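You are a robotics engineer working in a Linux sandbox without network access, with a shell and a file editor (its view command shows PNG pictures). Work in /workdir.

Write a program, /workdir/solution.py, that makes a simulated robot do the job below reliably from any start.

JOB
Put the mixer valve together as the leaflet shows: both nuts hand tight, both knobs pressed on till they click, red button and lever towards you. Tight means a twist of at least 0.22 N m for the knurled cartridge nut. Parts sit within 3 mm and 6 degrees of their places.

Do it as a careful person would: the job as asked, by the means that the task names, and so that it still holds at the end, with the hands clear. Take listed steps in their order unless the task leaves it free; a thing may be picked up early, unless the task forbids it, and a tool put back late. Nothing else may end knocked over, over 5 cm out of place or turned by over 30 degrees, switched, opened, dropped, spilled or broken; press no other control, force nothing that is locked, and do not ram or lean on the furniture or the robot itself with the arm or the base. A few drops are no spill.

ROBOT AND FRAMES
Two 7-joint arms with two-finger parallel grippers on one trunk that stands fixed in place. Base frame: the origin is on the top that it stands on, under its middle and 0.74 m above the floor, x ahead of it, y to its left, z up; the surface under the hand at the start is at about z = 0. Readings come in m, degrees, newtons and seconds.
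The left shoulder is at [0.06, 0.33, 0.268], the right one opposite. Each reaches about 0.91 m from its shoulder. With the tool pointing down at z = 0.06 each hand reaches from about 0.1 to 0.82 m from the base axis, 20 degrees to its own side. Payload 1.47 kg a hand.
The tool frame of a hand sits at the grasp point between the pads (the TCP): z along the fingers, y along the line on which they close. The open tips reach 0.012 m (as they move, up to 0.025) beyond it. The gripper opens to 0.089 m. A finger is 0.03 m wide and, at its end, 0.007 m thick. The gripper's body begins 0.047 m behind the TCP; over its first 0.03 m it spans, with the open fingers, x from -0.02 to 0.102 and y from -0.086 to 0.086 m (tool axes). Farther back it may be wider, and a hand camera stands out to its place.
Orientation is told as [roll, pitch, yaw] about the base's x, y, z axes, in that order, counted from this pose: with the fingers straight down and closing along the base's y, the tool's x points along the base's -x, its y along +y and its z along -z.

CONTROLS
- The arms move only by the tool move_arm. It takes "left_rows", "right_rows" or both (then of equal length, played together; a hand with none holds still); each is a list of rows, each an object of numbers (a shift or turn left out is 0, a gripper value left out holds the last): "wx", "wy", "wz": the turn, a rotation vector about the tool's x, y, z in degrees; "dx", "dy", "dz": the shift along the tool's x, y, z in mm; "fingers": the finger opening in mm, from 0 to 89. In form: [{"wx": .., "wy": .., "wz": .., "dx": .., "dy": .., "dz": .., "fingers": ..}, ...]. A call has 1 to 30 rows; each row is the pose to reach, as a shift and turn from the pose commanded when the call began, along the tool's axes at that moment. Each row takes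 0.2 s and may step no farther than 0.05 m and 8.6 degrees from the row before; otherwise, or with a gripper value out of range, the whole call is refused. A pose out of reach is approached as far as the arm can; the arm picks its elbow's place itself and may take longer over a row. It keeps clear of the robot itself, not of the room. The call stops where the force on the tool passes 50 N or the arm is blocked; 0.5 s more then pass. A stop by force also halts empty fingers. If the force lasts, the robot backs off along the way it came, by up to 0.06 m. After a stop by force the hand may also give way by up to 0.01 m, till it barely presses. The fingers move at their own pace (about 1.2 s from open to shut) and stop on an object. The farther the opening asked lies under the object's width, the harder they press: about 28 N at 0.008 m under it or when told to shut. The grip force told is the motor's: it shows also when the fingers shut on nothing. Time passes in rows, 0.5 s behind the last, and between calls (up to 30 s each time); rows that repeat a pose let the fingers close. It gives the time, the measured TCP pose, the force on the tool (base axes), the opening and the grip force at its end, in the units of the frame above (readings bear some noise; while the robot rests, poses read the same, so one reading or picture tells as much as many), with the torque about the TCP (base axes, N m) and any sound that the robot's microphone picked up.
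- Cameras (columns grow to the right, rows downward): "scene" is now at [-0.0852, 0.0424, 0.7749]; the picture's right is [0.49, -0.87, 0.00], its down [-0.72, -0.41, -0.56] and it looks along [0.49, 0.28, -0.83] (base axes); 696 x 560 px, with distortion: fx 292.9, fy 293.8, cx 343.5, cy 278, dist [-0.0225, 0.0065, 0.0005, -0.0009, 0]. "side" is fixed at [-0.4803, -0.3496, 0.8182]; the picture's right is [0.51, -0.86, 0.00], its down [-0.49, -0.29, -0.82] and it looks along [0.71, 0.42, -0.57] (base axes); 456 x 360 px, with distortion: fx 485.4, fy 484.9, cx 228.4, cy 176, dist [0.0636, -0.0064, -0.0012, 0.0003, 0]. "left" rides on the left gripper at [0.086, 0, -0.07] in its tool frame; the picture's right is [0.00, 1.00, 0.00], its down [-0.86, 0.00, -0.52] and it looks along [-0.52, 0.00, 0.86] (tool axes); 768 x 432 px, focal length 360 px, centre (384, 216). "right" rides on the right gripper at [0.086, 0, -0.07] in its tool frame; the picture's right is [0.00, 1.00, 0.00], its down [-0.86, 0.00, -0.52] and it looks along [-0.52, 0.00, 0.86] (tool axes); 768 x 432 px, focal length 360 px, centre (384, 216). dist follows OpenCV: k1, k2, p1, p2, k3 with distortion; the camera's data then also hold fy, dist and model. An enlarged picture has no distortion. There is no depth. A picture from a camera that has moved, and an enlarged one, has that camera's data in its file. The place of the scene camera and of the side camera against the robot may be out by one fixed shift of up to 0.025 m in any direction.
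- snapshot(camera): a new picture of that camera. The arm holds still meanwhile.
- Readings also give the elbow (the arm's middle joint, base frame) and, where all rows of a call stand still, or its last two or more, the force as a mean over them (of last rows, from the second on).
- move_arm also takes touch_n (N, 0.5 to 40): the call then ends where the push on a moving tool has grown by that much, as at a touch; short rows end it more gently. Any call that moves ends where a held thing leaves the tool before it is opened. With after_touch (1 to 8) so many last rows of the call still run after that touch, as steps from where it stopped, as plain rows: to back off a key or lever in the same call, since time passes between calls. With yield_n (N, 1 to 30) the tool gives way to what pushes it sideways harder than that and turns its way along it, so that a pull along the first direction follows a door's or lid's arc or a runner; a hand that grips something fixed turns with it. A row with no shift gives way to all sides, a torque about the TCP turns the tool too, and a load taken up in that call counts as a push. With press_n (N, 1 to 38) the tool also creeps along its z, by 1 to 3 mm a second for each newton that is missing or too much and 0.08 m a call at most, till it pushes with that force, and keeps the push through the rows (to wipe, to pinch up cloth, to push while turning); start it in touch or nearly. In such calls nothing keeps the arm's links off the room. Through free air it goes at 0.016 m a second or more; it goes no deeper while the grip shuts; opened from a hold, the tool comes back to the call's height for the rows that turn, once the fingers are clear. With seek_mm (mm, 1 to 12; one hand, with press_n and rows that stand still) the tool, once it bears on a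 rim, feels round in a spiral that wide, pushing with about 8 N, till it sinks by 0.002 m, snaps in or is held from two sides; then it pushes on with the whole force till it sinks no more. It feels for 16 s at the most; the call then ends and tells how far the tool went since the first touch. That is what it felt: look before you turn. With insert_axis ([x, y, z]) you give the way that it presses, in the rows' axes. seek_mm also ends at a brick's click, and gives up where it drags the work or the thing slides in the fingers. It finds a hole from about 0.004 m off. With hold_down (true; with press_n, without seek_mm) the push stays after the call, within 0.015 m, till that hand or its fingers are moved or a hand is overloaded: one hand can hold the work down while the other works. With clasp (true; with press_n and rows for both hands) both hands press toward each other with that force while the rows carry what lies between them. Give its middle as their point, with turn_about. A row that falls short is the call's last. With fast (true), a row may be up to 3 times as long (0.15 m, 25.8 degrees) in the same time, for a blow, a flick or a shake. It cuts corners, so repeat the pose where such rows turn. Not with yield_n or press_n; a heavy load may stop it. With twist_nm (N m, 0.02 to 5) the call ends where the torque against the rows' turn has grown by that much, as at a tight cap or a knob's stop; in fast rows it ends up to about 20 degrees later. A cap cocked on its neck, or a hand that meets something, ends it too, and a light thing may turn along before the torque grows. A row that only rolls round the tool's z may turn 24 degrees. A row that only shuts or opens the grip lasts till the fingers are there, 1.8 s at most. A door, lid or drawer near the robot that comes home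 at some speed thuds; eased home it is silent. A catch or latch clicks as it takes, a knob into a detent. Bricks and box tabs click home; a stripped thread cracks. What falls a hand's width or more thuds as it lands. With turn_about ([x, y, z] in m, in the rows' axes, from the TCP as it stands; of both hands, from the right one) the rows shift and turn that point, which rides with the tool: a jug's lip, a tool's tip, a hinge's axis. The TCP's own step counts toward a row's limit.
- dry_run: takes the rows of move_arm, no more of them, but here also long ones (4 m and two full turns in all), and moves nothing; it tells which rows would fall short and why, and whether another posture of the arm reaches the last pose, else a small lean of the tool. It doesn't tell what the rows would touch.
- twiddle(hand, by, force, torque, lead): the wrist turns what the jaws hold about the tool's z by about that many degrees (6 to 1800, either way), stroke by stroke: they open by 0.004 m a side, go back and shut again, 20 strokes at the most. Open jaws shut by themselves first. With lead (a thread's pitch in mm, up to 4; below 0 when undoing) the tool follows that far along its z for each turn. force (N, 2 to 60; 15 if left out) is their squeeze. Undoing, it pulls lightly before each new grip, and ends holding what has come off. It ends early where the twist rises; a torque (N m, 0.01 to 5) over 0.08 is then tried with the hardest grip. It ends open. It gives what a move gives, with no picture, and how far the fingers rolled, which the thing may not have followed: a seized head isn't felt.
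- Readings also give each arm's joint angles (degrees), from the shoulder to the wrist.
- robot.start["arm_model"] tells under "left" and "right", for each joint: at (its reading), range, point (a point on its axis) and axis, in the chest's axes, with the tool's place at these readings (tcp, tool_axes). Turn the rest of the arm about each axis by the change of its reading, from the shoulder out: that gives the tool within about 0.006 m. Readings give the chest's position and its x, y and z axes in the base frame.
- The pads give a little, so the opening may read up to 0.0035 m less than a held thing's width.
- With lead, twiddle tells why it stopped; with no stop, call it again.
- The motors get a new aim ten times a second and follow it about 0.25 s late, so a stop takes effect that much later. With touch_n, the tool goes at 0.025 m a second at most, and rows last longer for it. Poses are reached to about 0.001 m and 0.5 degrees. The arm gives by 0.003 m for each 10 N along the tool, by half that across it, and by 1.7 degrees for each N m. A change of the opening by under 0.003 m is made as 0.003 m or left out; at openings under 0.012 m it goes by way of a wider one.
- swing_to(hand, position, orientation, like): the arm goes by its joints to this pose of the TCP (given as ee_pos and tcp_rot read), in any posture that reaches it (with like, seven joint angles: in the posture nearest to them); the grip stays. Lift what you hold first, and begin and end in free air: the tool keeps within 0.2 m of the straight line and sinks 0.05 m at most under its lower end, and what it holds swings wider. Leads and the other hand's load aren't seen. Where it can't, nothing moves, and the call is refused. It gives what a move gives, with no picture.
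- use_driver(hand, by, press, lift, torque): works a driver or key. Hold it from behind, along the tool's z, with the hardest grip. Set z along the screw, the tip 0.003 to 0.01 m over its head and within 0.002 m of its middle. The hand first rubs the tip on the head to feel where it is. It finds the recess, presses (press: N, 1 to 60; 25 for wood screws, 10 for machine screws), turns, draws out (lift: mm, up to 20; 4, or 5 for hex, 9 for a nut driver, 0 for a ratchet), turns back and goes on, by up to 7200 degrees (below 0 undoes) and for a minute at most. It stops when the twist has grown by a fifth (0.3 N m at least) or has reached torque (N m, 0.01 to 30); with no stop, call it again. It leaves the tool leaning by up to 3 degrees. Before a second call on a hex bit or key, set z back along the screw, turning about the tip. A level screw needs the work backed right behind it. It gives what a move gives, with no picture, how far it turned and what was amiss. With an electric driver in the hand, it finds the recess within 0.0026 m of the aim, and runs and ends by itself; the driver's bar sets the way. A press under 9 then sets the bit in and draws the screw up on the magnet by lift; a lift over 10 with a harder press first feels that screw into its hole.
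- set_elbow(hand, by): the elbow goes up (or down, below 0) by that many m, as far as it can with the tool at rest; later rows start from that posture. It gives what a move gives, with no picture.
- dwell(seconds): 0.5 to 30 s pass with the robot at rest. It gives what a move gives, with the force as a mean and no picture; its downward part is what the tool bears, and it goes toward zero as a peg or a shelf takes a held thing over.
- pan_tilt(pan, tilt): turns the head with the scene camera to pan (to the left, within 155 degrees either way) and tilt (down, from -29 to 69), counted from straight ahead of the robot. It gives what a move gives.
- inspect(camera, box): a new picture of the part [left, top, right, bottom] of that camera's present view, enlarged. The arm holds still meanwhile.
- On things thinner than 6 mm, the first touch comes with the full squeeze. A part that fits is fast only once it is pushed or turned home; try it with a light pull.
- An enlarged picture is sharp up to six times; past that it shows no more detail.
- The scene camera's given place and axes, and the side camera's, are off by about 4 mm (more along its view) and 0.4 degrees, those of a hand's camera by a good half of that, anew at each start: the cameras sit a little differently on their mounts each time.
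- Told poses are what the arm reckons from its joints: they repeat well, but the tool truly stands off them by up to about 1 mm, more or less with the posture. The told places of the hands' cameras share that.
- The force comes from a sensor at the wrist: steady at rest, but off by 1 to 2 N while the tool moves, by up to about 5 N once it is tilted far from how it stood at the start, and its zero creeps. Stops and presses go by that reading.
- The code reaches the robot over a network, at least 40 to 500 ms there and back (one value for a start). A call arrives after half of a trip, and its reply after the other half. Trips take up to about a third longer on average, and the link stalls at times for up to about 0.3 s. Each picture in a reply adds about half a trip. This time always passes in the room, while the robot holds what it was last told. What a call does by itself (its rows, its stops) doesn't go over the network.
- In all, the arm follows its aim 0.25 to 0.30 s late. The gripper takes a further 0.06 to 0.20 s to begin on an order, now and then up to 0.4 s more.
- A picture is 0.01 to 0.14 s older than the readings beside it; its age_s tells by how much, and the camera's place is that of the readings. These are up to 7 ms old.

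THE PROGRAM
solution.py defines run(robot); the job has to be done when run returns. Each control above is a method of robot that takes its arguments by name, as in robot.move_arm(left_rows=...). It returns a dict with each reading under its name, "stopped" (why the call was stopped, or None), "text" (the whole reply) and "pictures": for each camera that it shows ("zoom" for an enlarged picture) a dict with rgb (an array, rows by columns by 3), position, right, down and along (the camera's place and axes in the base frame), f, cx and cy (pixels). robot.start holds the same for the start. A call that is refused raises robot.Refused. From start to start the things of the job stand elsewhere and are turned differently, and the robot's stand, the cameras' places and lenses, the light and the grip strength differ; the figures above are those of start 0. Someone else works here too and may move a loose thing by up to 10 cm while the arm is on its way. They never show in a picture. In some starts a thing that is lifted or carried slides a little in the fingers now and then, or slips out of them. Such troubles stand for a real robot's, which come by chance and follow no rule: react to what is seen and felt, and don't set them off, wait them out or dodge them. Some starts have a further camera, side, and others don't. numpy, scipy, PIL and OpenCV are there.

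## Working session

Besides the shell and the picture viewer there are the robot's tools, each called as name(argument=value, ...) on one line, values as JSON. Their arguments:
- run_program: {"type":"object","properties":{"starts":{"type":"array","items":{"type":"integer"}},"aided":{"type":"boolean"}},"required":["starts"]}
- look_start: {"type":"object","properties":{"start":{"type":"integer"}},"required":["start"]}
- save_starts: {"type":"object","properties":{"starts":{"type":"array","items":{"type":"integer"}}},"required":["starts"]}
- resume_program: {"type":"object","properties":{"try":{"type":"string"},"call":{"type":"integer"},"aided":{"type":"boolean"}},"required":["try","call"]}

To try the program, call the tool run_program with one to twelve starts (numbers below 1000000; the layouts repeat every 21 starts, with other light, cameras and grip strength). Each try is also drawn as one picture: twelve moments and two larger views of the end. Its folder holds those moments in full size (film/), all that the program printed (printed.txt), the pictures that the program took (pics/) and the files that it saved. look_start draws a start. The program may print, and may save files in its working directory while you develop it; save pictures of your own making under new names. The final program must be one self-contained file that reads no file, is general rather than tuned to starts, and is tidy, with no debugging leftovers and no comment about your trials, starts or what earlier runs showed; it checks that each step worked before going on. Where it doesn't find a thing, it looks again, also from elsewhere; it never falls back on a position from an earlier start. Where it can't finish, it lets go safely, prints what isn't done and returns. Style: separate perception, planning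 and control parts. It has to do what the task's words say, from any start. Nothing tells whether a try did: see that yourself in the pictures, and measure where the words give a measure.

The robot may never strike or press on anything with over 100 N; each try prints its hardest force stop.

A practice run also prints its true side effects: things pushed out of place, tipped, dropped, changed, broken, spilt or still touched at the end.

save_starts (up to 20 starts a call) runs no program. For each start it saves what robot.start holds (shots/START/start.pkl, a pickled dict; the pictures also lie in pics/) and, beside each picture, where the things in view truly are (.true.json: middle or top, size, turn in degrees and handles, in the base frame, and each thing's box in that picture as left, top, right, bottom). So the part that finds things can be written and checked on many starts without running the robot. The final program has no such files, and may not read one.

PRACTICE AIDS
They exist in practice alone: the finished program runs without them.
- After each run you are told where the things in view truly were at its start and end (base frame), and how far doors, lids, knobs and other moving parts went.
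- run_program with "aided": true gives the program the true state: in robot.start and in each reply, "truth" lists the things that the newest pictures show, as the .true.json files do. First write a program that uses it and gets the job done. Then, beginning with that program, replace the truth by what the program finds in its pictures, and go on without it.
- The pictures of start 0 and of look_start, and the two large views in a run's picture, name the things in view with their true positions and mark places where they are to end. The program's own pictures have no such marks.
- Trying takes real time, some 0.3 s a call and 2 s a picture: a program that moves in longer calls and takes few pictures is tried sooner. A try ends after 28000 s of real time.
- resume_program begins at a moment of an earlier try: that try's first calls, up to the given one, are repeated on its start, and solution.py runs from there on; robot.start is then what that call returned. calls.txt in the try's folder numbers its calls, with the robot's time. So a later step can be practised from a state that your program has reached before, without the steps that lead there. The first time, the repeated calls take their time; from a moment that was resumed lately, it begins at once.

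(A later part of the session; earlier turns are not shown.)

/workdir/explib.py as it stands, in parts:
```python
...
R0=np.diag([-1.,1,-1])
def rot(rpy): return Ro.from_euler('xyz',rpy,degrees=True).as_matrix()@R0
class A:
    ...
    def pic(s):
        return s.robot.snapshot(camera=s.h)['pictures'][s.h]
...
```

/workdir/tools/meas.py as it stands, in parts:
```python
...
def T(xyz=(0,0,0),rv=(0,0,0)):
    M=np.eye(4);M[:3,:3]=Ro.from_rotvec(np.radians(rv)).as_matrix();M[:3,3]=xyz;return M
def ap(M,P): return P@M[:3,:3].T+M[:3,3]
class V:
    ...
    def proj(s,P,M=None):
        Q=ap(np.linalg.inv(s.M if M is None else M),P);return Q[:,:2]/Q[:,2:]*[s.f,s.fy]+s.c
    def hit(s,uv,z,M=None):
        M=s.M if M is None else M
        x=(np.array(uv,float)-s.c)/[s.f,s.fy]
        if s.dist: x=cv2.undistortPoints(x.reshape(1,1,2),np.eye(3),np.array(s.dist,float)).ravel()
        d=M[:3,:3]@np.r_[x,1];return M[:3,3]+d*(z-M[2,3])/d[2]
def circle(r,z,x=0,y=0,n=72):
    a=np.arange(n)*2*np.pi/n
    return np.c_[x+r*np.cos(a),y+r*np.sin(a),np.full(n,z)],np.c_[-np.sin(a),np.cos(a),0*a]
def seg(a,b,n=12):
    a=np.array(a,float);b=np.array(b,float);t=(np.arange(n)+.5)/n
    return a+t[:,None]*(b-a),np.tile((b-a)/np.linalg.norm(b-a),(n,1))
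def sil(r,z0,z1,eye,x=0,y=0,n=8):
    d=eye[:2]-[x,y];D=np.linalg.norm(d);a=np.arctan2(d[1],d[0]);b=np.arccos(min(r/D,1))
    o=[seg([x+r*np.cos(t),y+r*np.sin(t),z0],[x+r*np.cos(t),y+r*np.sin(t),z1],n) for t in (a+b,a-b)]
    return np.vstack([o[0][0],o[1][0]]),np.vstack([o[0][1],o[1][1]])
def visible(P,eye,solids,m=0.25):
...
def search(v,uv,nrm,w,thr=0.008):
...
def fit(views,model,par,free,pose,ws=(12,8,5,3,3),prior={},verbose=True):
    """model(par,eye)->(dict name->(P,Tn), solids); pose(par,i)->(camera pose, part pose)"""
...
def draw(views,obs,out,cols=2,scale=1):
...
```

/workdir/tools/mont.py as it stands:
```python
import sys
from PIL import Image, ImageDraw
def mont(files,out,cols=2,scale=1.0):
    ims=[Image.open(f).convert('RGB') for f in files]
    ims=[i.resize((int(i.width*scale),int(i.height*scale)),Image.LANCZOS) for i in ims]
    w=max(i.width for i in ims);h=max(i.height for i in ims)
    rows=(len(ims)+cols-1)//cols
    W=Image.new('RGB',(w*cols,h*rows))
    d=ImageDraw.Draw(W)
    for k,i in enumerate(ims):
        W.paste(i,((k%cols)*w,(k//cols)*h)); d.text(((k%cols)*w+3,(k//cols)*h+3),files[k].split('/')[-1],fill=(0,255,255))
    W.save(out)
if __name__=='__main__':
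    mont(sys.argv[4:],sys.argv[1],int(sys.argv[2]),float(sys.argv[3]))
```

```bash
cd /workdir; cat > /tmp/v1.py <<'E'
import sys,glob;sys.path.insert(0,'tools')
from meas import *
P='runs/004_start0/pics/'
full=[V(f) for f in sorted(glob.glob(P+'0*_left.png'))[1:]]
zs=[V(f) for f in sorted(glob.glob(P+'0*_zoom.png'))]
def model(p,eye,fine=False):
    E={};S=[('b',(-81,-22,12),(81,22,p['zb']))]
    for s in (-1,1):
        x=s*p['sx']
        E[f'in{s}']=circle(p['ri'],p['zi'],x);S.append(('t',p['ri'],p['ro'],40,p['zi'],x,0))
        if fine:
            E[f'ch{s}']=circle(p['rc'],p['zt'],x)
            E[f'out{s}']=circle(p['ro'],p['zo'],x)
            E[f'floor{s}']=circle(p['ri'],p['zf'],x)
            S[0]=('b',(-81,-22,12),(81,22,13))
            S[-1]=('t',p['ri'],p['ro'],14,p['zi'],x,0)
    for k in (-1,0,1):
        x=k*p['px'];E[f'post{k}']=circle(p['pr'],p['pz'],x,n=24);S.append(('t',0,p['pR'],40,p['pz']-1,x,0))
        E[f'ps{k}']=sil(p['pR'],50,p['pz']-2,eye,x)
    if not fine:
      for sx in (-1,1):
        for sy in (-1,1): E[f'scr{sx}{sy}']=circle(p['sr'],p['sz'],sx*p['scx'],sy*p['scy'],n=16)
      c=[(-1,-1),(1,-1),(1,1),(-1,1)]
      for k in range(4):
        a,b=c[k],c[(k+1)%4];E[f'board{k}']=seg([a[0]*p['bx'],a[1]*p['by'],p['bz']],[b[0]*p['bx'],b[1]*p['by'],p['bz']],30)
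    return E,S
def pose(p,i): return views[i].M@T([p['tx'],p['ty'],p['tz']],[p['rx'],p['ry'],p['rz']]),T([p['x'],p['y'],0],[0,0,p['yaw']])
par=dict(x=395.,y=139,yaw=-135.5,tx=0,ty=0,tz=0,rx=0,ry=0,rz=0,sx=42,ri=12.5,zi=68,rc=13.5,zt=69,ro=15,zo=68,px=74,pr=3.5,pz=66,pR=4.5,zb=46,sr=3.2,sz=19,scx=68,scy=33,bx=135,by=53,bz=15,zf=40)
cal=['tx','ty','tz','rx','ry','rz'];prior={k:(0,3 if k[0]=='t' else .4) for k in cal}
views=full
par,obs=fit(views,model,par,['x','y','yaw']+cal,pose,(10,8,6,4),prior)
par,obs=fit(views,model,par,['x','y','yaw']+cal+'sx ri zi px pr pz sr sz scx scy bx by bz'.split(),pose,(4,3,2,2),prior)
draw(views[:4],obs,'/tmp/a.png')
views=zs
par,obs=fit(views,lambda p,e:model(p,e,True),par,['x','y','yaw']+cal+'sx ri zi px pr pz pR rc zt ro zo zf'.split(),pose,(8,6,4,3,3,2,2),prior)
draw(views[2:6]+views[8:10],obs[2:6]+obs[8:10],'/tmp/b.png')
import pickle;pickle.dump(par,open('/tmp/par.pkl','wb'))
E
python3 /tmp/v1.py
```

```text
med res 1.0593895172951413 {'x': 396.95, 'y': 140.76, 'yaw': -135.15, 'tx': -1.06, 'ty': -3.98, 'tz': 3.53, 'rx': -0.93, 'ry': 0.52, 'rz': 0.07}
med res 0.40623705558802026 {'x': 397.03, 'y': 140.65, 'yaw': -135.25, 'tx': 0.04, 'ty': -0.39, 'tz': 0.93, 'rx': -0.14, 'ry': 0.15, 'rz': 0.04, 'sx': 41.95, 'ri': 12.18, 'zi': 70.45, 'px': 74.7, 'pr': 3.75, 'pz': 66.87, 'sr': 4.03, 'sz': 21.84, 'scx': 67.7, 'scy': 33.9, 'bx': 134.12, 'by': 54.69, 'bz': 15.56}
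med res 0.5801161825656883 {'x': 397.1, 'y': 140.61, 'yaw': -135.82, 'tx': 0.61, 'ty': -7.4, 'tz': 12.06, 'rx': -0.15, 'ry': -0.04, 'rz': 0.57, 'sx': 41.97, 'ri': 12.24, 'zi': 57.09, 'px': 74.84, 'pr': 3.93, 'pz': 53.1, 'pR': 4.94, 'rc': -62243748069952.77, 'zt': -51176037225566.51, 'ro': 14.94, 'zo': 54.23, 'zf': 27.06}
```

View /tmp/b.png

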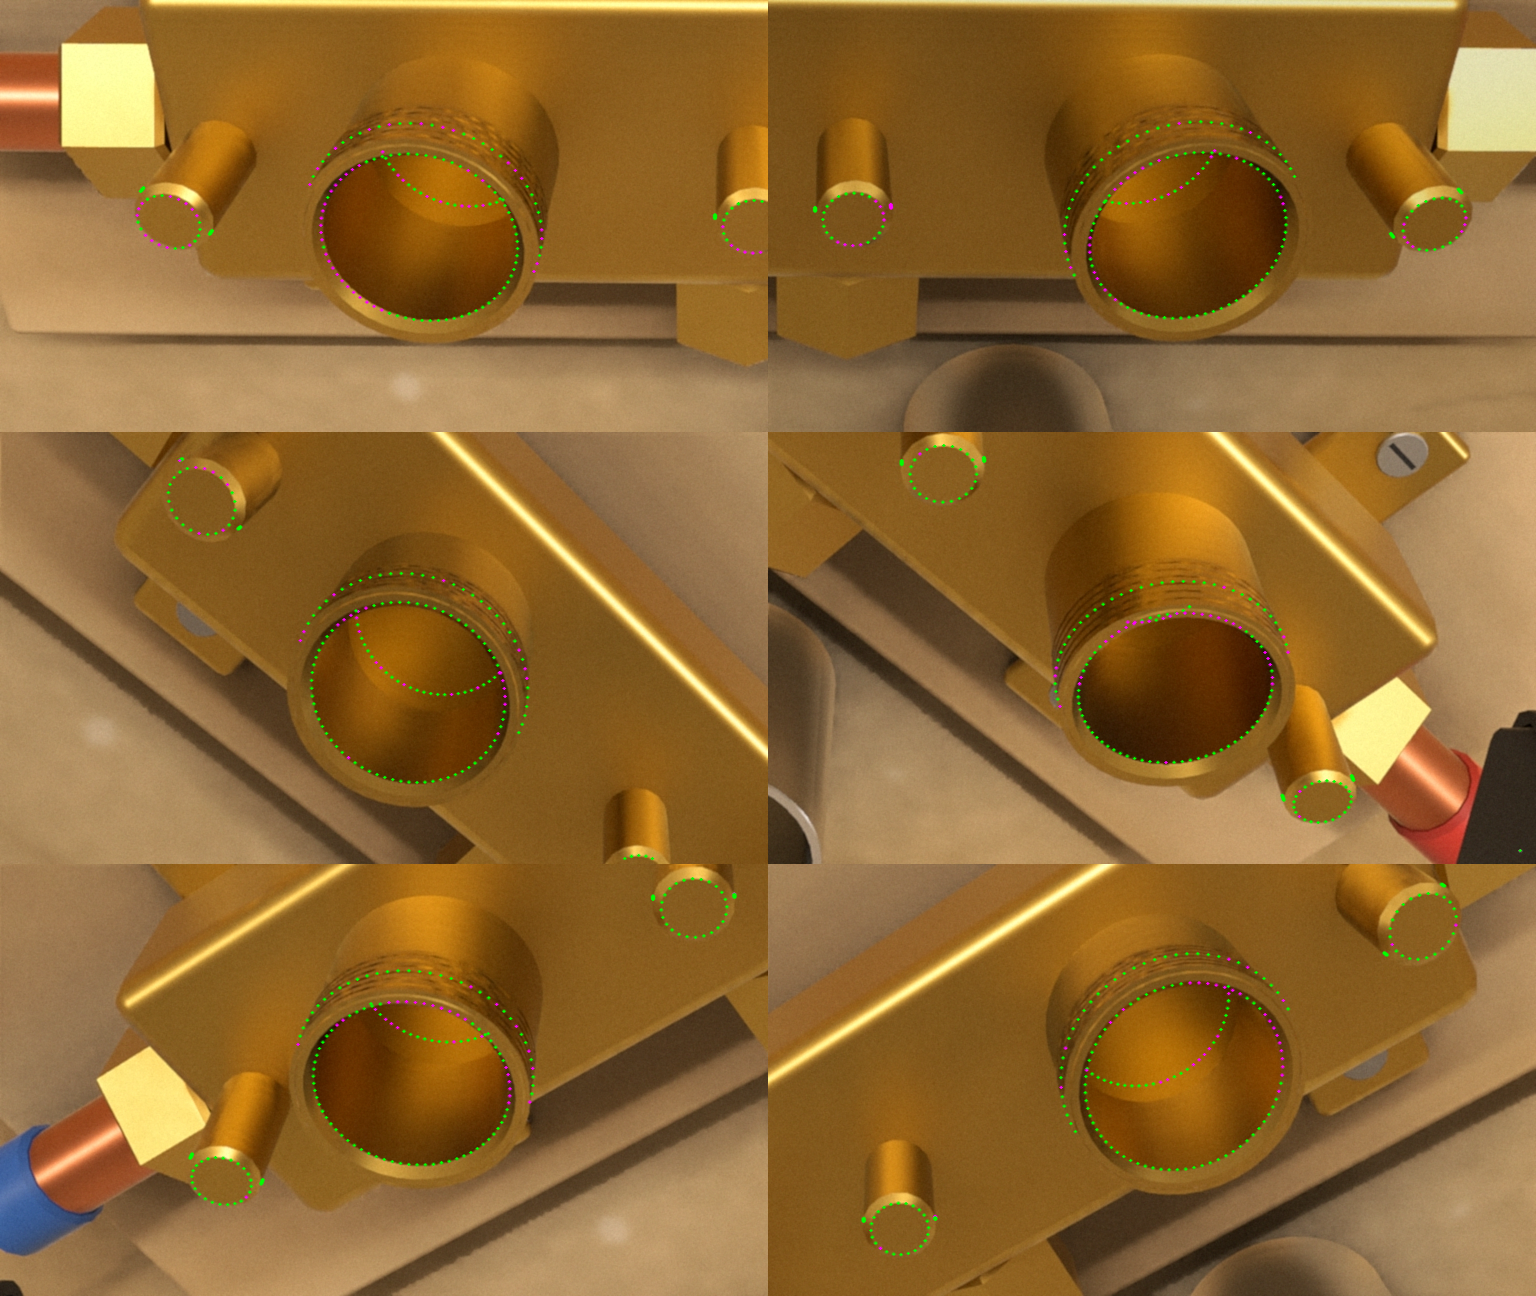

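```bash
cd /workdir; cat > /tmp/p1.py <<'E'
import sys,glob;sys.path.insert(0,'tools')
from meas import *
P='runs/005_start0/pics/'
def go(ids,xy,yaw,model,par,free,ws=(14,10,6,4,3,3)):
    global views
    views=[V(P+f'{i:03d}_zoom.png') for i in ids]
    par=dict(par,yaw=yaw,z=0);fr=[]
    for i in range(len(ids)): par[f'x{i}'],par[f'y{i}']=xy;fr+=[f'x{i}',f'y{i}']
    def pose(p,i): return views[i].M@T([0,-.4,.9],[-.14,.15,.04]),T([p[f'x{i}'],p[f'y{i}'],p['z']],[0,0,p['yaw']])
    for i in range(len(ids)):
        best=None
        for dx in np.arange(-5,5.1,.7):
            for dy in np.arange(-5,5.1,.7):
                C,M=pose(par,i);M=T([dx,dy,0])@M
                if best is None:
                    eye=ap(np.linalg.inv(M),C[:3,3][None])[0];E,S=model(par,eye);Pt=np.vstack([e[0] for e in E.values()]);Tn=np.vstack([e[1] for e in E.values()]);ok=visible(Pt,eye,S);Pt=Pt[ok];Tn=Tn[ok]
                uv=views[i].proj(ap(M,Pt),C);t=views[i].proj(ap(M,Pt+Tn*.1),C)-uv;t/=np.linalg.norm(t,axis=1)[:,None]
                off,g=search(views[i],uv,np.c_[t[:,1],-t[:,0]],5);s=np.minimum(g,.06).mean()
                if best is None or s>best[0]:best=(s,dx,dy)
        par[f'x{i}']+=best[1];par[f'y{i}']+=best[2]
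    par,obs=fit(views,model,par,fr,pose,(8,6),verbose=False)
    par,obs=fit(views,model,par,fr+free,pose,ws,prior={k:(par[k],2) for k in free})
    allv.append(views[0]);allo.append(obs[0]);allv.append(views[-1]);allo.append(obs[-1])
allv=[];allo=[]
def cart(p,eye):
    E=dict(foot=circle(12,p['z0']),sh=circle(p['r1'],p['z1']),nk=circle(p['r2'],p['z2']),nk2=circle(p['r2b'],p['z2b']),tip=circle(p['r3'],p['z3'],n=36),s1=sil(12,2,26,eye),s2=sil(p['r2'],32,42,eye),s3=sil(p['r4'],46,61,eye),sb=circle(p['r4'],p['z2b'],n=36),
       o1=circle(12,p['o1']),o2=circle(12,p['o2']),o3=circle(12,p['o3']),o4=circle(12,p['o4']))
    return E,[('t',0,12,0,p['z1'],0,0),('t',0,p['r2'],0,p['z2'],0,0),('t',0,p['r4'],0,p['z3']-1,0,0)]
cp=dict(z0=0,r1=12,z1=28,r2=9,z2=42,r2b=8,z2b=43,r3=3,z3=63,r4=4,o1=4,o2=6,o3=20,o4=22)
go([13,16,18,20],(705,399),0,cart,cp,list(cp),(8,6,4,3,3))
def ring(p,eye): return dict(o=circle(p['ro'],9),i=circle(p['ri'],p['zi']),c=circle(p['rc'],9),b=circle(p['ri'],p['zb'])),[('t',p['ri'],14.5,p['zb'],p['zi'],0,0)]
rp=dict(ro=15,ri=9.3,zi=8,rc=10.3,zb=1);go([5,7,10],(605,391),0,ring,rp,list(rp)+['z'])
def nut(p,eye): return dict(o=circle(p['ro'],16),i=circle(p['ri'],16),b=circle(p['rb'],p['zb'])),[('t',p['ri'],17.5,p['zb'],16,0,0)]
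rp=dict(ro=17.5,ri=10,rb=10,zb=10);go([35,37,40],(545,307),0,nut,rp,list(rp)+['z'])
def knob(p,eye): return dict(o=circle(p['ro'],p['zo']),i=circle(p['ri'],29)),[('t',0,p['ro'],0,p['zo'],0,0)]
rp=dict(ro=21,zo=27.5,ri=19.5);go([24,26,29,31],(510,473),0,knob,rp,list(rp)+['z'])
def sleeve(p,eye): return dict(o=circle(p['ro'],45),i=circle(p['ri'],p['zi']),c=circle(p['rc'],45),s=sil(p['rs'],5,40,eye)),[('t',p['ri'],21,0,p['zi'],0,0)]
rp=dict(ro=21,ri=18.5,zi=44,rc=19.5,rs=21);go([69,71],(241,-106),0,sleeve,rp,list(rp)+['z'])
def plate(p,eye):
    E={};c=[(-1,-1),(1,-1),(1,1),(-1,1)]
    for k in range(4):
        a,b=c[k],c[(k+1)%4];E[k]=seg([a[0]*p['a'],a[1]*p['b'],8],[b[0]*p['a'],b[1]*p['b'],8],30)
    E['h1']=circle(p['r'],8,p['hx']);E['h2']=circle(p['r'],8,-p['hx'])
    E['k']=circle(p['dr'],8.3,p['kx'],n=20);E['r']=circle(p['dr'],8.3,-p['dx'],p['dy'],n=20);E['b']=circle(p['dr'],8.3,-p['dx'],-p['dy'],n=20)
    return E,[]
rp=dict(a=88,b=28,r=22,hx=42,dr=5,kx=76,dx=76,dy=11);go([43,46,48],(355,444),-26,plate,rp,list(rp)+['z','yaw'])
draw(allv,allo,'/tmp/b.png',3,.8)
E
python3 /tmp/p1.py
```

```text
med res 0.2680723786918743 {'x0': 705.1, 'y0': 398.31, 'x1': 705.92, 'y1': 396.57, 'x2': 707.28, 'y2': 397.38, 'x3': 706.93, 'y3': 397.72, 'z0': 0.04, 'r1': 11.89, 'z1': 23.32, 'r2': 9.07, 'z2': 38.0, 'r2b': 8.12, 'z2b': 39.77, 'r3': 3.03, 'z3': 59.76, 'r4': 4.0, 'o1': 0.04, 'o2': 2.12, 'o3': 17.2, 'o4': 17.2}
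med res 0.2034377978435964 {'x0': 606.13, 'y0': 389.72, 'x1': 606.85, 'y1': 390.37, 'x2': 607.56, 'y2': 389.93, 'ro': 14.65, 'ri': 9.22, 'zi': 7.54, 'rc': 10.23, 'zb': 1.59, 'z': -0.08}
med res 0.5530159336553301 {'x0': 547.83, 'y0': 306.23, 'x1': 546.82, 'y1': 307.08, 'x2': 545.84, 'y2': 306.05, 'ro': 16.77, 'ri': 9.38, 'rb': 9.26, 'zb': 10.32, 'z': -0.25}
med res 0.2610242040470049 {'x0': 510.29, 'y0': 471.78, 'x1': 510.05, 'y1': 471.59, 'x2': 510.24, 'y2': 472.15, 'x3': 510.5, 'y3': 472.21, 'ro': 20.73, 'zo': 27.06, 'ri': 19.39, 'z': -1.23}
med res 0.46593210227058135 {'x0': 238.45, 'y0': -105.37, 'x1': 238.68, 'y1': -105.13, 'ro': 19.31, 'ri': 18.25, 'zi': 40.68, 'rc': 19.3, 'rs': 20.99, 'z': -0.29}
med res 0.4077399020608372 {'x0': 357.36, 'y0': 442.93, 'x1': 357.18, 'y1': 443.27, 'x2': 357.0, 'y2': 443.3, 'a': 87.47, 'b': 27.77, 'r': 21.77, 'hx': 41.67, 'dr': 5.77, 'kx': 75.59, 'dx': 75.81, 'dy': 11.96, 'z': -0.6, 'yaw': -26.67}
```

View /tmp/b.png

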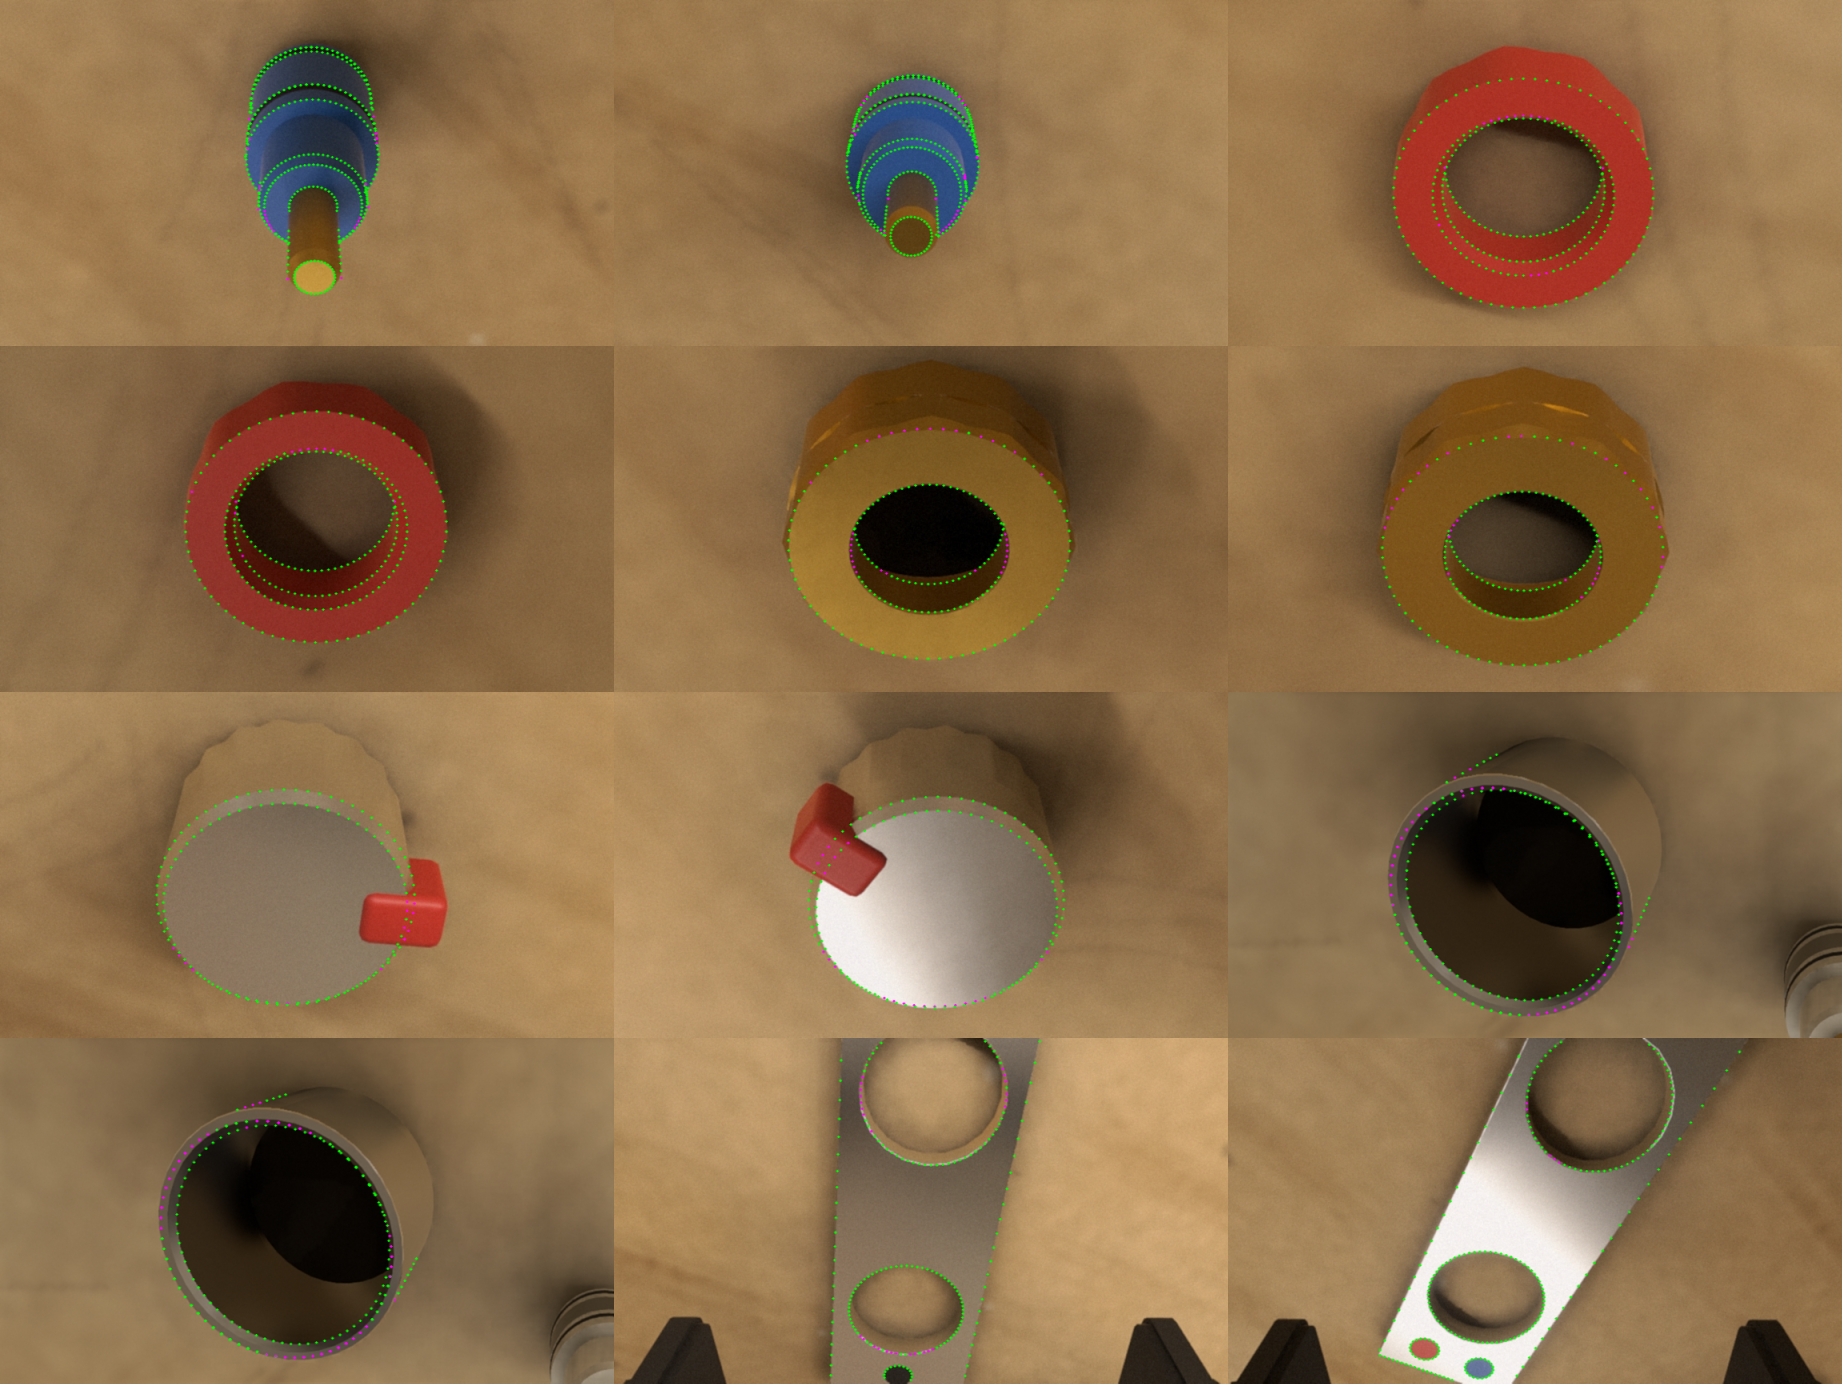

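```bash
cd /workdir; cat > /tmp/l1.py <<'E'
import sys,glob,pickle;sys.path.insert(0,'tools')
from meas import *
ims=[];out={}
for i in range(20):
    v=V(f'shots/{i}/pics/000_scene.png');rgb=v.rgb.astype(float)+8
    r,g,b=rgb.transpose(2,0,1)
    def blobs(m):
        n,l,st,c=cv2.connectedComponentsWithStats(m.astype(np.uint8));return [v.hit(c[k]+.5,33) for k in range(1,n) if 6<st[k,4]<200]
    R=blobs((r>1.9*g)&(g<1.45*b));B=blobs((b>1.05*r))
    th={}
    for f in glob.glob(f'shots/{i}/pics/*.true.json'):
        for t in json.load(open(f))['things']: th[(t['name'],tuple(t['centre']))]=t
    lf=[t for t in th.values() if t['name']=='leaflet'][0]
    def proj(P):
        Q=ap(np.linalg.inv(v.M),P);return cv2.projectPoints(Q,np.zeros(3),np.zeros(3),np.array([[v.f,0,v.c[0]],[0,v.fy,v.c[1]],[0,0,1]]),np.array(v.dist,float))[0][:,0]
    def sc(a,c):
        if abs(np.linalg.norm(a-c)-250)>20: return -1
        uv=proj(a+np.linspace(.2,.8,20)[:,None]*(c-a)+[0,0,10]).astype(int).clip(0,559);return np.median(np.log(r/b)[uv[:,1],uv[:,0]])
    a,c=max(((a,c) for a in R for c in B),key=lambda p:sc(*p))
    m=(a+c)/2;yaw=np.degrees(np.arctan2(*(c-a)[1::-1]));M=T([m[0],m[1],0],[0,0,yaw]);I=np.linalg.inv(M);out[i]=M
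    print(i,m[:2].round(),round(yaw,1),'leaf',ap(I,np.array([lf['centre']])*1000)[0,:2].round(),round((lf['yaw']-yaw+180)%360-180),'bases',ap(I,np.array([[60,330,0],[60,-330,0],[0,0,0.]]))[:,:2].round().tolist())
    X,Y=np.meshgrid(np.arange(-700,800,4.),np.arange(500,-600,-4.));uv=proj(ap(M,np.c_[X.ravel(),Y.ravel(),0*X.ravel()])).reshape(*X.shape,2).astype(np.float32)
    im=cv2.remap(v.rgb[:,:,::-1].copy(),uv[...,0],uv[...,1],cv2.INTER_LINEAR)
    for y in (300,400): cv2.line(im,(0,(500-y)//4),(375,(500-y)//4),(0,255,0),1)
    cv2.putText(im,str(i),(3,15),0,.5,(0,255,255));ims.append(im)
    out[i]=(M,[(t['name'],ap(I,np.array([t['centre']])*1000)[0]) for t in th.values()])
cv2.imwrite('/tmp/a.png',np.vstack([np.hstack(ims[k:k+5]) for k in range(0,20,5)]))
pickle.dump(out,open('valves.pkl','wb'))
A=np.array([p for M,l in out.values() for n,p in l if n!='leaflet']);print(A.min(0),A.max(0))
E
python3 /tmp/l1.py
```

```text
0 [1525. 1156.] 44.7 leaf [-1532.  -180.] -172 bases [[-1622.0, 444.0], [-2086.0, -25.0], [-1897.0, 252.0]]
1 [ 370. -186.] -44.8 leaf [-23. 241.] -4 bases [[-583.0, 147.0], [-118.0, -321.0], [-393.0, -129.0]]
2 [1512. 1120.] 45.1 leaf [-1500.  -151.] 172 bases [[-1584.0, 472.0], [-2052.0, 6.0], [-1860.0, 281.0]]
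3 [403. 146.] -134.8 leaf [  0. 176.] 2 bases [[112.0, -373.0], [580.0, 93.0], [388.0, -183.0]]
4 [376. 102.] -134.9 leaf [-25. 240.] 9 bases [[62.0, -385.0], [529.0, 80.0], [338.0, -195.0]]
5 [262.  69.] -134.9 leaf [-43. 237.] 2 bases [[-43.0, -327.0], [425.0, 138.0], [233.0, -137.0]]
6 [402. 129.] -134.7 leaf [-53. 202.] 13 bases [[98.0, -384.0], [567.0, 80.0], [375.0, -195.0]]
7 [408. 148.] -134.5 leaf [-38. 221.] -6 bases [[115.0, -376.0], [585.0, 87.0], [392.0, -187.0]]
8 [389. 152.] -134.2 leaf [ 30. 247.] 0 bases [[102.0, -360.0], [575.0, 101.0], [380.0, -173.0]]
9 [413. 160.] -134.8 leaf [ 27. 241.] -1 bases [[128.0, -371.0], [597.0, 94.0], [405.0, -181.0]]
10 [395. 134.] -134.4 leaf [105. 211.] 18 bases [[94.0, -376.0], [565.0, 86.0], [372.0, -188.0]]
11 [384. 198.] -90.0 leaf [-17. 240.] -6 bases [[-132.0, -324.0], [528.0, -323.0], [198.0, -384.0]]
12 [405. 134.] -135.0 leaf [-13. 193.] 5 bases [[105.0, -382.0], [571.0, 85.0], [381.0, -191.0]]
13 [330. 153.] -135.0 leaf [ 32. 253.] -1 bases [[65.0, -316.0], [532.0, 151.0], [341.0, -125.0]]
14 [391. 160.] -134.3 leaf [ 32. 275.] 3 bases [[109.0, -356.0], [582.0, 105.0], [387.0, -169.0]]
15 [406. 129.] -135.5 leaf [ 34. 233.] -2 bases [[106.0, -385.0], [568.0, 86.0], [380.0, -192.0]]
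16 [398. 154.] -134.4 leaf [-58. 260.] 2 bases [[111.0, -364.0], [582.0, 98.0], [388.0, -176.0]]
17 [262.  82.] -135.2 leaf [-65. 252.] 8 bases [[-32.0, -318.0], [433.0, 150.0], [244.0, -126.0]]
18 [339. 137.] -134.7 leaf [ 26. 250.] -6 bases [[59.0, -334.0], [528.0, 131.0], [336.0, -144.0]]
19 [405. 164.] -134.5 leaf [-70. 252.] 2 bases [[124.0, -362.0], [595.0, 101.0], [402.0, -174.0]]
[-1830.21  -286.03     5.  ] [393.36 354.07  31.  ]
```

View /tmp/a.png

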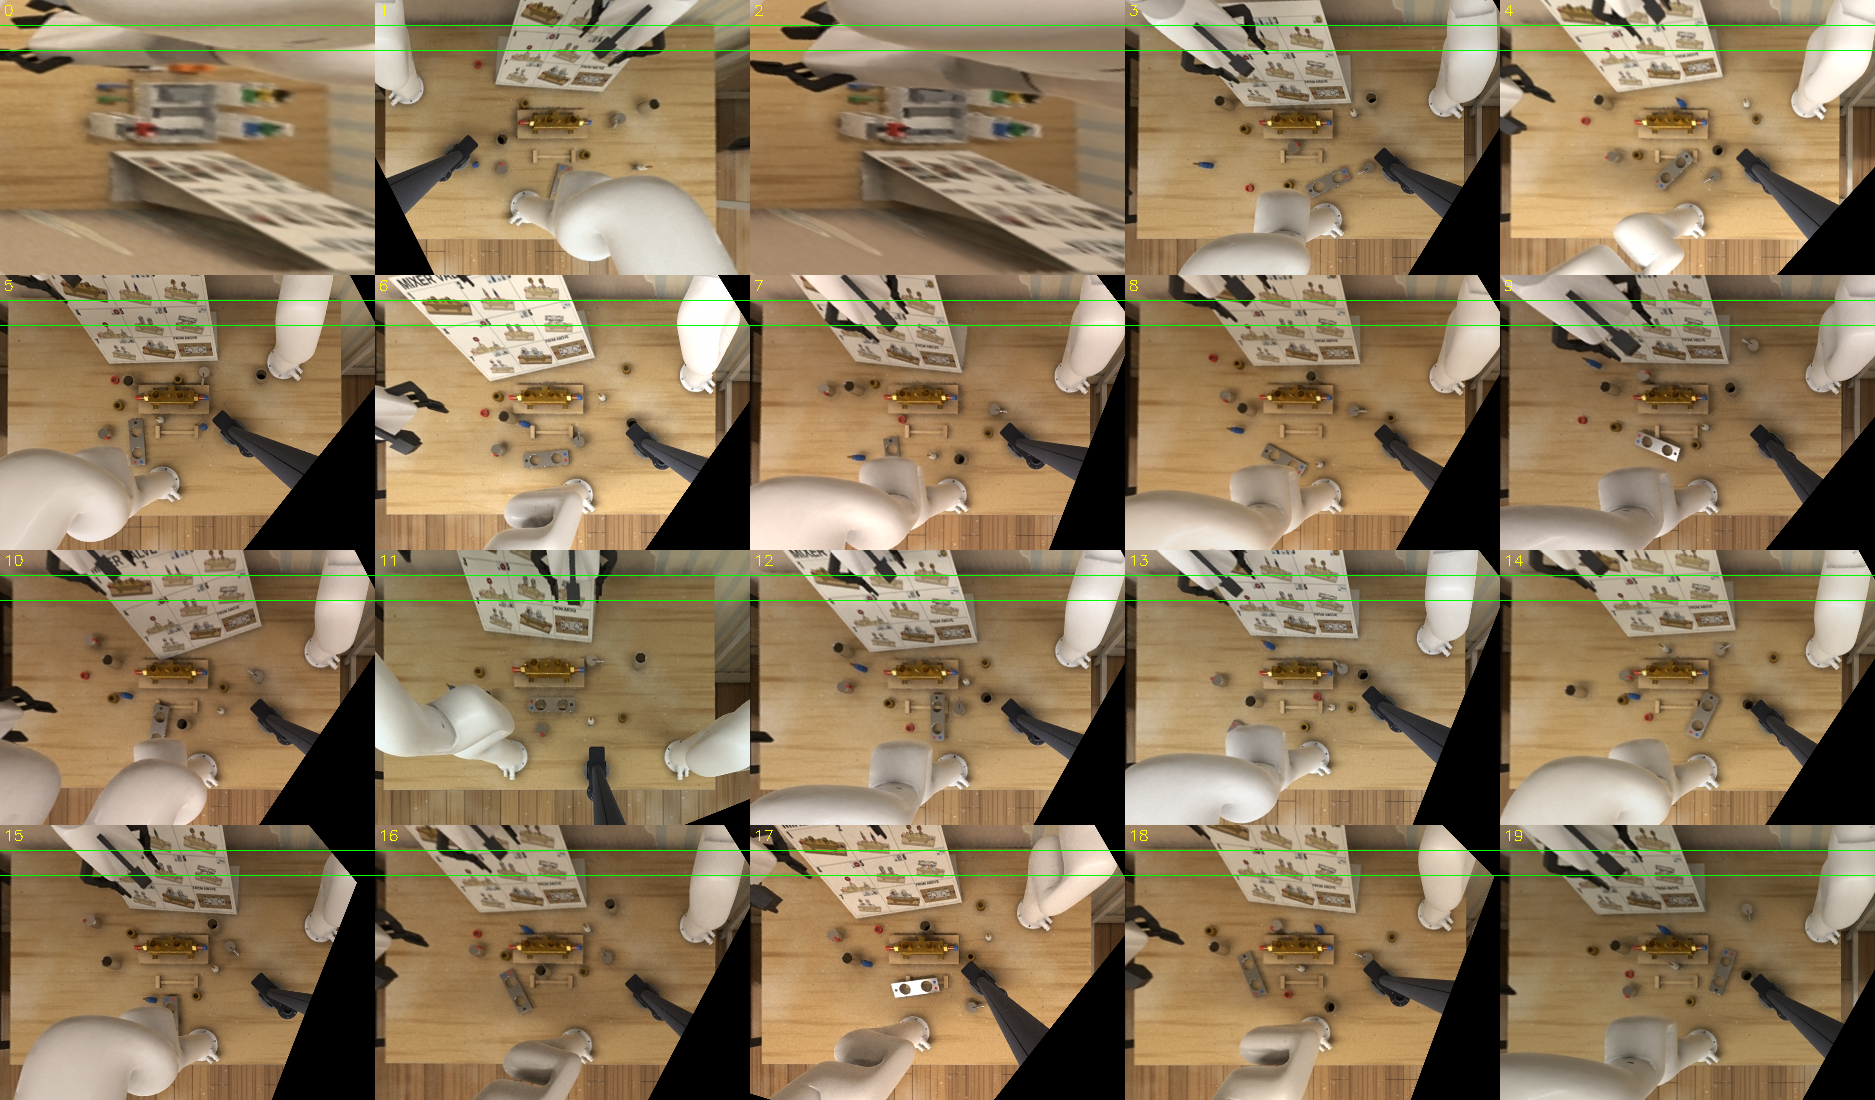

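```bash
cd /workdir; cat >> explib.py <<'E'
class K:
    def __init__(s,start,hand):
        m=start['arm_model'][hand];s.at=np.array(m['at']);s.pt=np.array(m['point'])+start['chest position'];s.ax=np.array(m['axis']);s.ax/=np.linalg.norm(s.ax,axis=1)[:,None]
        s.T=np.eye(4);s.T[:3,:3]=np.array(m['tool_axes']).T;s.T[:3,3]=np.array(m['tcp'])+start['chest position'];s.sg=1 if hand=='right' else -1
    def fk(s,q):
        M=np.eye(4);P=[];Ax=[]
        for i in range(7):
            P.append(M[:3,:3]@s.pt[i]+M[:3,3]);Ax.append(M[:3,:3]@s.ax[i])
            J=np.eye(4);J[:3,:3]=Ro.from_rotvec(s.ax[i]*np.radians(q[i]-s.at[i])).as_matrix();J[:3,3]=s.pt[i]-J[:3,:3]@s.pt[i];M=M@J
        return M@s.T,np.array(P),np.array(Ax)
    def ik(s,p,R,q3=0):
        az=np.degrees(np.arctan2(p[1]-s.pt[0][1],p[0]-s.pt[0][0]));yaw=np.degrees(np.arctan2(-R[1,0],-R[0,0]))
        q=np.array([s.sg*az-q3,0,q3,120,0,60,s.sg*((az-yaw)%360-180)])
        for _ in range(60):
            M,P,Ax=s.fk(q);e=np.r_[p-M[:3,3],.3*Ro.from_matrix(R@M[:3,:3].T).as_rotvec()]
            J=np.c_[np.cross(Ax,M[:3,3]-P),.3*Ax].T;J[:,2]=0
            q=q+np.clip(np.degrees(J.T@np.linalg.solve(J@J.T+1e-5*np.eye(6),e)),-15,15)
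            if np.linalg.norm(e)<1e-5:break
        return q
def swing(a,k,p,R,q3=0):
    if np.ndim(R)==0:R=rot([0,0,R])
    q=k.ik(np.array(p),R,q3)
    try:
        r=a.robot.swing_to(hand=a.h,position=list(p),orientation=Ro.from_matrix(R@R0).as_euler('xyz',degrees=True).tolist(),like=q.tolist())
    except Exception as e:
        print('refused',q.round(),e);return
    a.r=r;a.p=np.array(p,float);a.R=R
    return q
def jb(a,tag=''):
    r=a.r;h=a.h
    print(tag,r['time'],r[h+'_ee_pos'],r[h+'_tcp_rot'],r[h+'_joint angles'],r['stopped'],[l for l in r['text'].split('\n') if not l.startswith(('left','right','chest','head','time'))])
E
cat > solution.py <<'E'
import sys,os,time
sys.path.insert(0,'/workdir')
import numpy as np
from explib import *
np.set_printoptions(precision=1,suppress=True,linewidth=200)
def run(robot):
    L=A(robot,'left');Rr=A(robot,'right');KL=K(robot.start,'left');KR=K(robot.start,'right')
    print(swing(Rr,KR,[0.22,-0.12,0.32],0));jb(Rr,'sw')
    print(swing(Rr,KR,[0.06,-0.08,0.32],-60));jb(Rr,'sw')
    print(swing(Rr,KR,[0.178,-0.085,0.2],-90));jb(Rr,'sw')
    Rr.go([0.178,-0.085,0.1]);jb(Rr,'down')
    Rr.go([0.178,-0.085,0.2]);jb(Rr,'up')
    print(swing(Rr,KR,[0.25,0.0,0.2],170));jb(Rr,'sw');Rr.pic()
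    print(swing(Rr,KR,[0.2,-0.15,0.25],-100));jb(Rr,'sw')
    print(swing(L,KL,[0.45,0.33,0.25],-100));jb(L,'sw')
    print(swing(L,KL,[0.397,0.141,0.2],-135));jb(L,'sw')
    L.go([0.397,0.141,0.14]);jb(L,'down')
    L.go([0.397,0.141,0.14],-225);jb(L,'turn')
    L.go([0.397,0.141,0.14],-135);jb(L,'turn')
    L.go([0.397,0.141,0.14],-60);jb(L,'turn')
    L.go([0.397,0.141,0.2],-135);jb(L,'turn')
    L.go([0.6,0.4,0.2],-135);jb(L,'far')
    L.go([0.237,0.354,0.2],-135);jb(L,'near')
    L.go([0.237,0.354,0.06],-135);jb(L,'near')
    L.go([0.237,0.354,0.2],-135);jb(L,'near')
    print(swing(L,KL,[0.237,0.354,0.2],-135));jb(L,'sw')
    print(swing(L,KL,[0.237,0.354,0.07],-135));jb(L,'sw')
    print(swing(L,KL,[0.237,0.354,0.2],-135));jb(L,'sw')
    print(swing(L,KL,[0.237,0.354,0.2],-135,20));jb(L,'sw')
    print(swing(L,KL,[0.2,0.1,0.25],-150));jb(L,'sw');L.pic()
    print(swing(L,KL,[0.1,0.16,0.25],-100));jb(L,'sw');L.pic()
    print(swing(L,KL,[0.1,0.16,0.4],-100));jb(L,'sw');L.pic()
    print(swing(L,KL,[0.2,0.3,0.25],-170));jb(L,'sw');L.pic()
    robot.snapshot(camera='side');robot.snapshot(camera='scene')
E
```

```text
(no output)
```

run_program(starts=[0], aided=true)

```text
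start 0: the program ran to its end; ended at 51 s after 33 calls; force stops 0; side effects: none; picture: runs/006_start0/film.png
truly, at the start (base frame, m): white thermostatic cartridge middle [0.178, -0.085, 0.031], turned 144.0 degrees; chrome sleeve middle [0.485, 0.102, 0.023], turned -135.0 degrees; blue flow cartridge middle [0.705, 0.399, 0.031], turned 117.0 degrees; chrome sleeve middle [0.241, -0.106, 0.023], turned -159.0 degrees; red stop ring middle [0.605, 0.391, 0.005], turned -111.0 degrees; chrome face plate middle [0.355, 0.444, 0.005], turned -26.0 degrees; knurled cartridge nut middle [0.545, 0.307, 0.008], turned -95.0 degrees; temperature knob middle [0.51, 0.475, 0.015], turned 154.0 degrees; knurled cartridge nut middle [0.134, 0.019, 0.008], turned 37.0 degrees; lever knob middle [0.237, 0.354, 0.015], turned -168.0 degrees; leaflet middle [0.563, -0.05, 0.133], turned -127.0 degrees
truly, at the end (base frame, m): white thermostatic cartridge middle [0.178, -0.085, 0.031], turned 144.0 degrees; chrome sleeve middle [0.485, 0.102, 0.023], turned -135.0 degrees; blue flow cartridge middle [0.705, 0.399, 0.031], turned 117.0 degrees; chrome sleeve middle [0.241, -0.106, 0.023], turned -159.0 degrees; red stop ring middle [0.605, 0.391, 0.005], turned -111.0 degrees; chrome face plate middle [0.355, 0.444, 0.005], turned -26.0 degrees; knurled cartridge nut middle [0.545, 0.307, 0.008], turned -95.0 degrees; temperature knob middle [0.51, 0.475, 0.015], turned 154.0 degrees; knurled cartridge nut middle [0.134, 0.019, 0.008], turned 37.0 degrees; lever knob middle [0.237, 0.354, 0.015], turned -168.0 degrees; leaflet middle [0.563, -0.05, 0.133], turned -127.0 degrees
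7, -0.2, 78.4, -27.8] None []
[ -0.  -16.1   0.  129.9  -0.   66.2  80. ]
sw 15.7 [0.4501, 0.3301, 0.2499] [-0.3, 0.0, -100.1] [-0.9, -15.9, 0.8, 129.6, 0.2, 66.5, 79.7] None []
[ 29.3 -14.1   0.  136.5  -0.   57.6  74.3]
sw 17.1 [0.397, 0.141, 0.1999] [0.0, 0.3, -135.1] [30.3, -14.1, -0.9, 136.5, -0.6, 57.5, 74.7] None []
down 18.1 [0.3974, 0.141, 0.1401] [0.0, 0.2, -135.0] [29.8, -8.6, -0.5, 141.9, -0.4, 46.6, 74.6] None []
turn 21.1 [0.3971, 0.141, 0.1401] [-0.1, 0.3, 134.8] [35.5, -8.8, -6.1, 142.2, -1.4, 46.3, -14.8] None []
turn 24.1 [0.397, 0.141, 0.1397] [0.0, 0.2, -135.0] [27.1, -8.6, 2.2, 142.0, 0.2, 46.5, 74.2] None []
turn 26.8 [0.3969, 0.1409, 0.14] [0.0, 0.1, -60.1] [20.4, -8.6, 8.9, 141.9, 1.7, 46.7, 147.9] None []
turn 29.4 [0.3972, 0.1415, 0.2002] [0.1, 0.2, -135.0] [30.4, -14.1, -1.1, 136.5, -0.5, 57.5, 74.6] None []
far 31.8 [0.6006, 0.3998, 0.2002] [0.0, -0.1, -135.0] [9.8, 16.5, -19.3, 101.7, 6.1, 62.9, 33.4] None []
near 34.4 [0.237, 0.3539, 0.1992] [0.1, 0.4, -135.0] [6.4, -68.4, -11.1, 167.1, -10.7, 80.7, 49.0] None []
near 36.1 [0.237, 0.3543, 0.0601] [0.1, -0.2, -135.0] [29.6, -72.2, -62.6, 180.9, -62.7, 71.7, 75.4] None []
near 37.5 [0.2364, 0.3538, 0.1999] [0.1, 0.2, -135.0] [40.6, -81.4, -33.4, 164.4, -33.3, 94.4, 77.0] None []
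[ -7.7 -66.7   0.  167.1   0.   79.6  37.3]
sw 39.2 [0.2368, 0.3541, 0.1997] [0.0, 0.1, -135.2] [-8.2, -66.7, 0.4, 167.1, 0.4, 79.6, 36.7] None []
refused [ -8. -54.   0. 185.  -0.  49.  37.] it found no way there; nothing moved
None
sw 39.2 [0.2368, 0.3541, 0.1997] [0.0, 0.1, -135.2] [-8.2, -66.7, 0.4, 167.1, 0.4, 79.6, 36.7] None []
[ -7.7 -66.7   0.  167.1   0.   79.6  37.3]
sw 40.1 [0.2367, 0.3541, 0.1998] [0.1, 0.1, -135.2] [-8.2, -66.8, 0.3, 167.1, 0.3, 79.6, 36.7] None []
[-33.6 -70.7  20.  166.2  19.   83.7  16.1]
sw 41.4 [0.2369, 0.354, 0.2] [0.0, 0.1, -135.2] [-34.6, -71.1, 20.8, 166.1, 19.7, 84.0, 15.1] None []
[ 58.7 -42.    0.  148.7   0.   73.3  88.7]
sw 44.0 [0.1996, 0.0995, 0.2504] [-0.1, 0.2, -149.9] [59.6, -41.9, -0.5, 148.5, -0.6, 73.4, 89.5] None []
[ 76.8 -66.2   0.  158.7   0.   87.5 156.8]
sw 46.2 [0.0999, 0.1604, 0.2495] [0.3, 0.0, -99.8] [72.0, -66.6, 3.3, 158.8, 2.7, 87.6, 153.4] None []
[ 76.8 -55.    0.  129.2   0.  105.8 156.8]
sw 47.6 [0.1003, 0.1602, 0.3997] [0.1, 0.0, -99.9] [70.5, -55.2, 2.6, 129.3, 2.1, 105.8, 152.6] None []
[ 12.1 -74.8   0.  160.8   0.   94.   22.1]
sw 51.1 [0.1999, 0.3003, 0.2501] [0.0, -0.2, -169.9] [11.4, -74.7, 0.3, 160.7, 0.3, 94.1, 21.6] None []
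```

```bash
cd /workdir; head -12 runs/006_start0/printed.txt | cut -c1-150; ls runs/006_start0/pics/ | grep png| tr '\n' ' '; P=runs/006_start0/pics; python3 tools/mont.py /tmp/a.png 3 0.8 $(ls $P/0[0-9][1-9]*.png $P/0[1-9]0*.png | sort)
```

```text
[  52.7  -42.6    0.   137.6    0.    85.  -127.3]
sw 1.9 [0.2196, -0.1202, 0.3197] [-0.2, -0.1, -0.1] [52.7, -42.7, 0.2, 137.6, -0.1, 85.2, -127.1] None []
[ 90.  -45.6   0.  139.2   0.   86.5 -30. ]
sw 4.6 [0.0598, -0.0801, 0.3198] [0.1, -0.1, -59.9] [87.8, -45.6, 1.5, 139.1, 0.9, 86.5, -31.3] None []
[ 64.3 -39.5   0.  155.6   0.   63.9 -25.7]
sw 5.8 [0.1779, -0.0854, 0.2001] [-0.1, -0.2, -90.1] [63.3, -39.3, 0.8, 155.4, 0.6, 64.2, -26.2] None []
down 7.0 [0.1777, -0.0854, 0.0998] [0.0, -0.2, -90.0] [62.9, -27.6, 1.7, 166.0, 1.0, 41.7, -26.4] None []
up 8.2 [0.1774, -0.0852, 0.1998] [0.1, 0.0, -90.0] [62.4, -39.7, 1.8, 155.7, 1.2, 63.9, -26.6] None []
[ 60.1 -15.2   0.  137.6   0.   57.6  70.1]
sw 10.9 [0.2504, 0.0003, 0.2006] [0.1, 0.0, 170.1] [56.3, -15.1, 3.5, 137.3, 1.0, 57.8, 69.1] None []
[ 52.1 -52.1   0.  153.7   0.   78.5 -27.9]
sw 13.7 [0.1998, -0.1499, 0.2496] [-0.2, 0.1, -99.8] [52.6, -52.1, -0.5, 153.7, -0.2, 78.4, -27.8] None []
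000_left.png 000_right.png 000_scene.png 000_side.png 009_right.png 032_left.png 035_left.png 037_left.png 039_left.png 040_side.png 042_scene.png 
```

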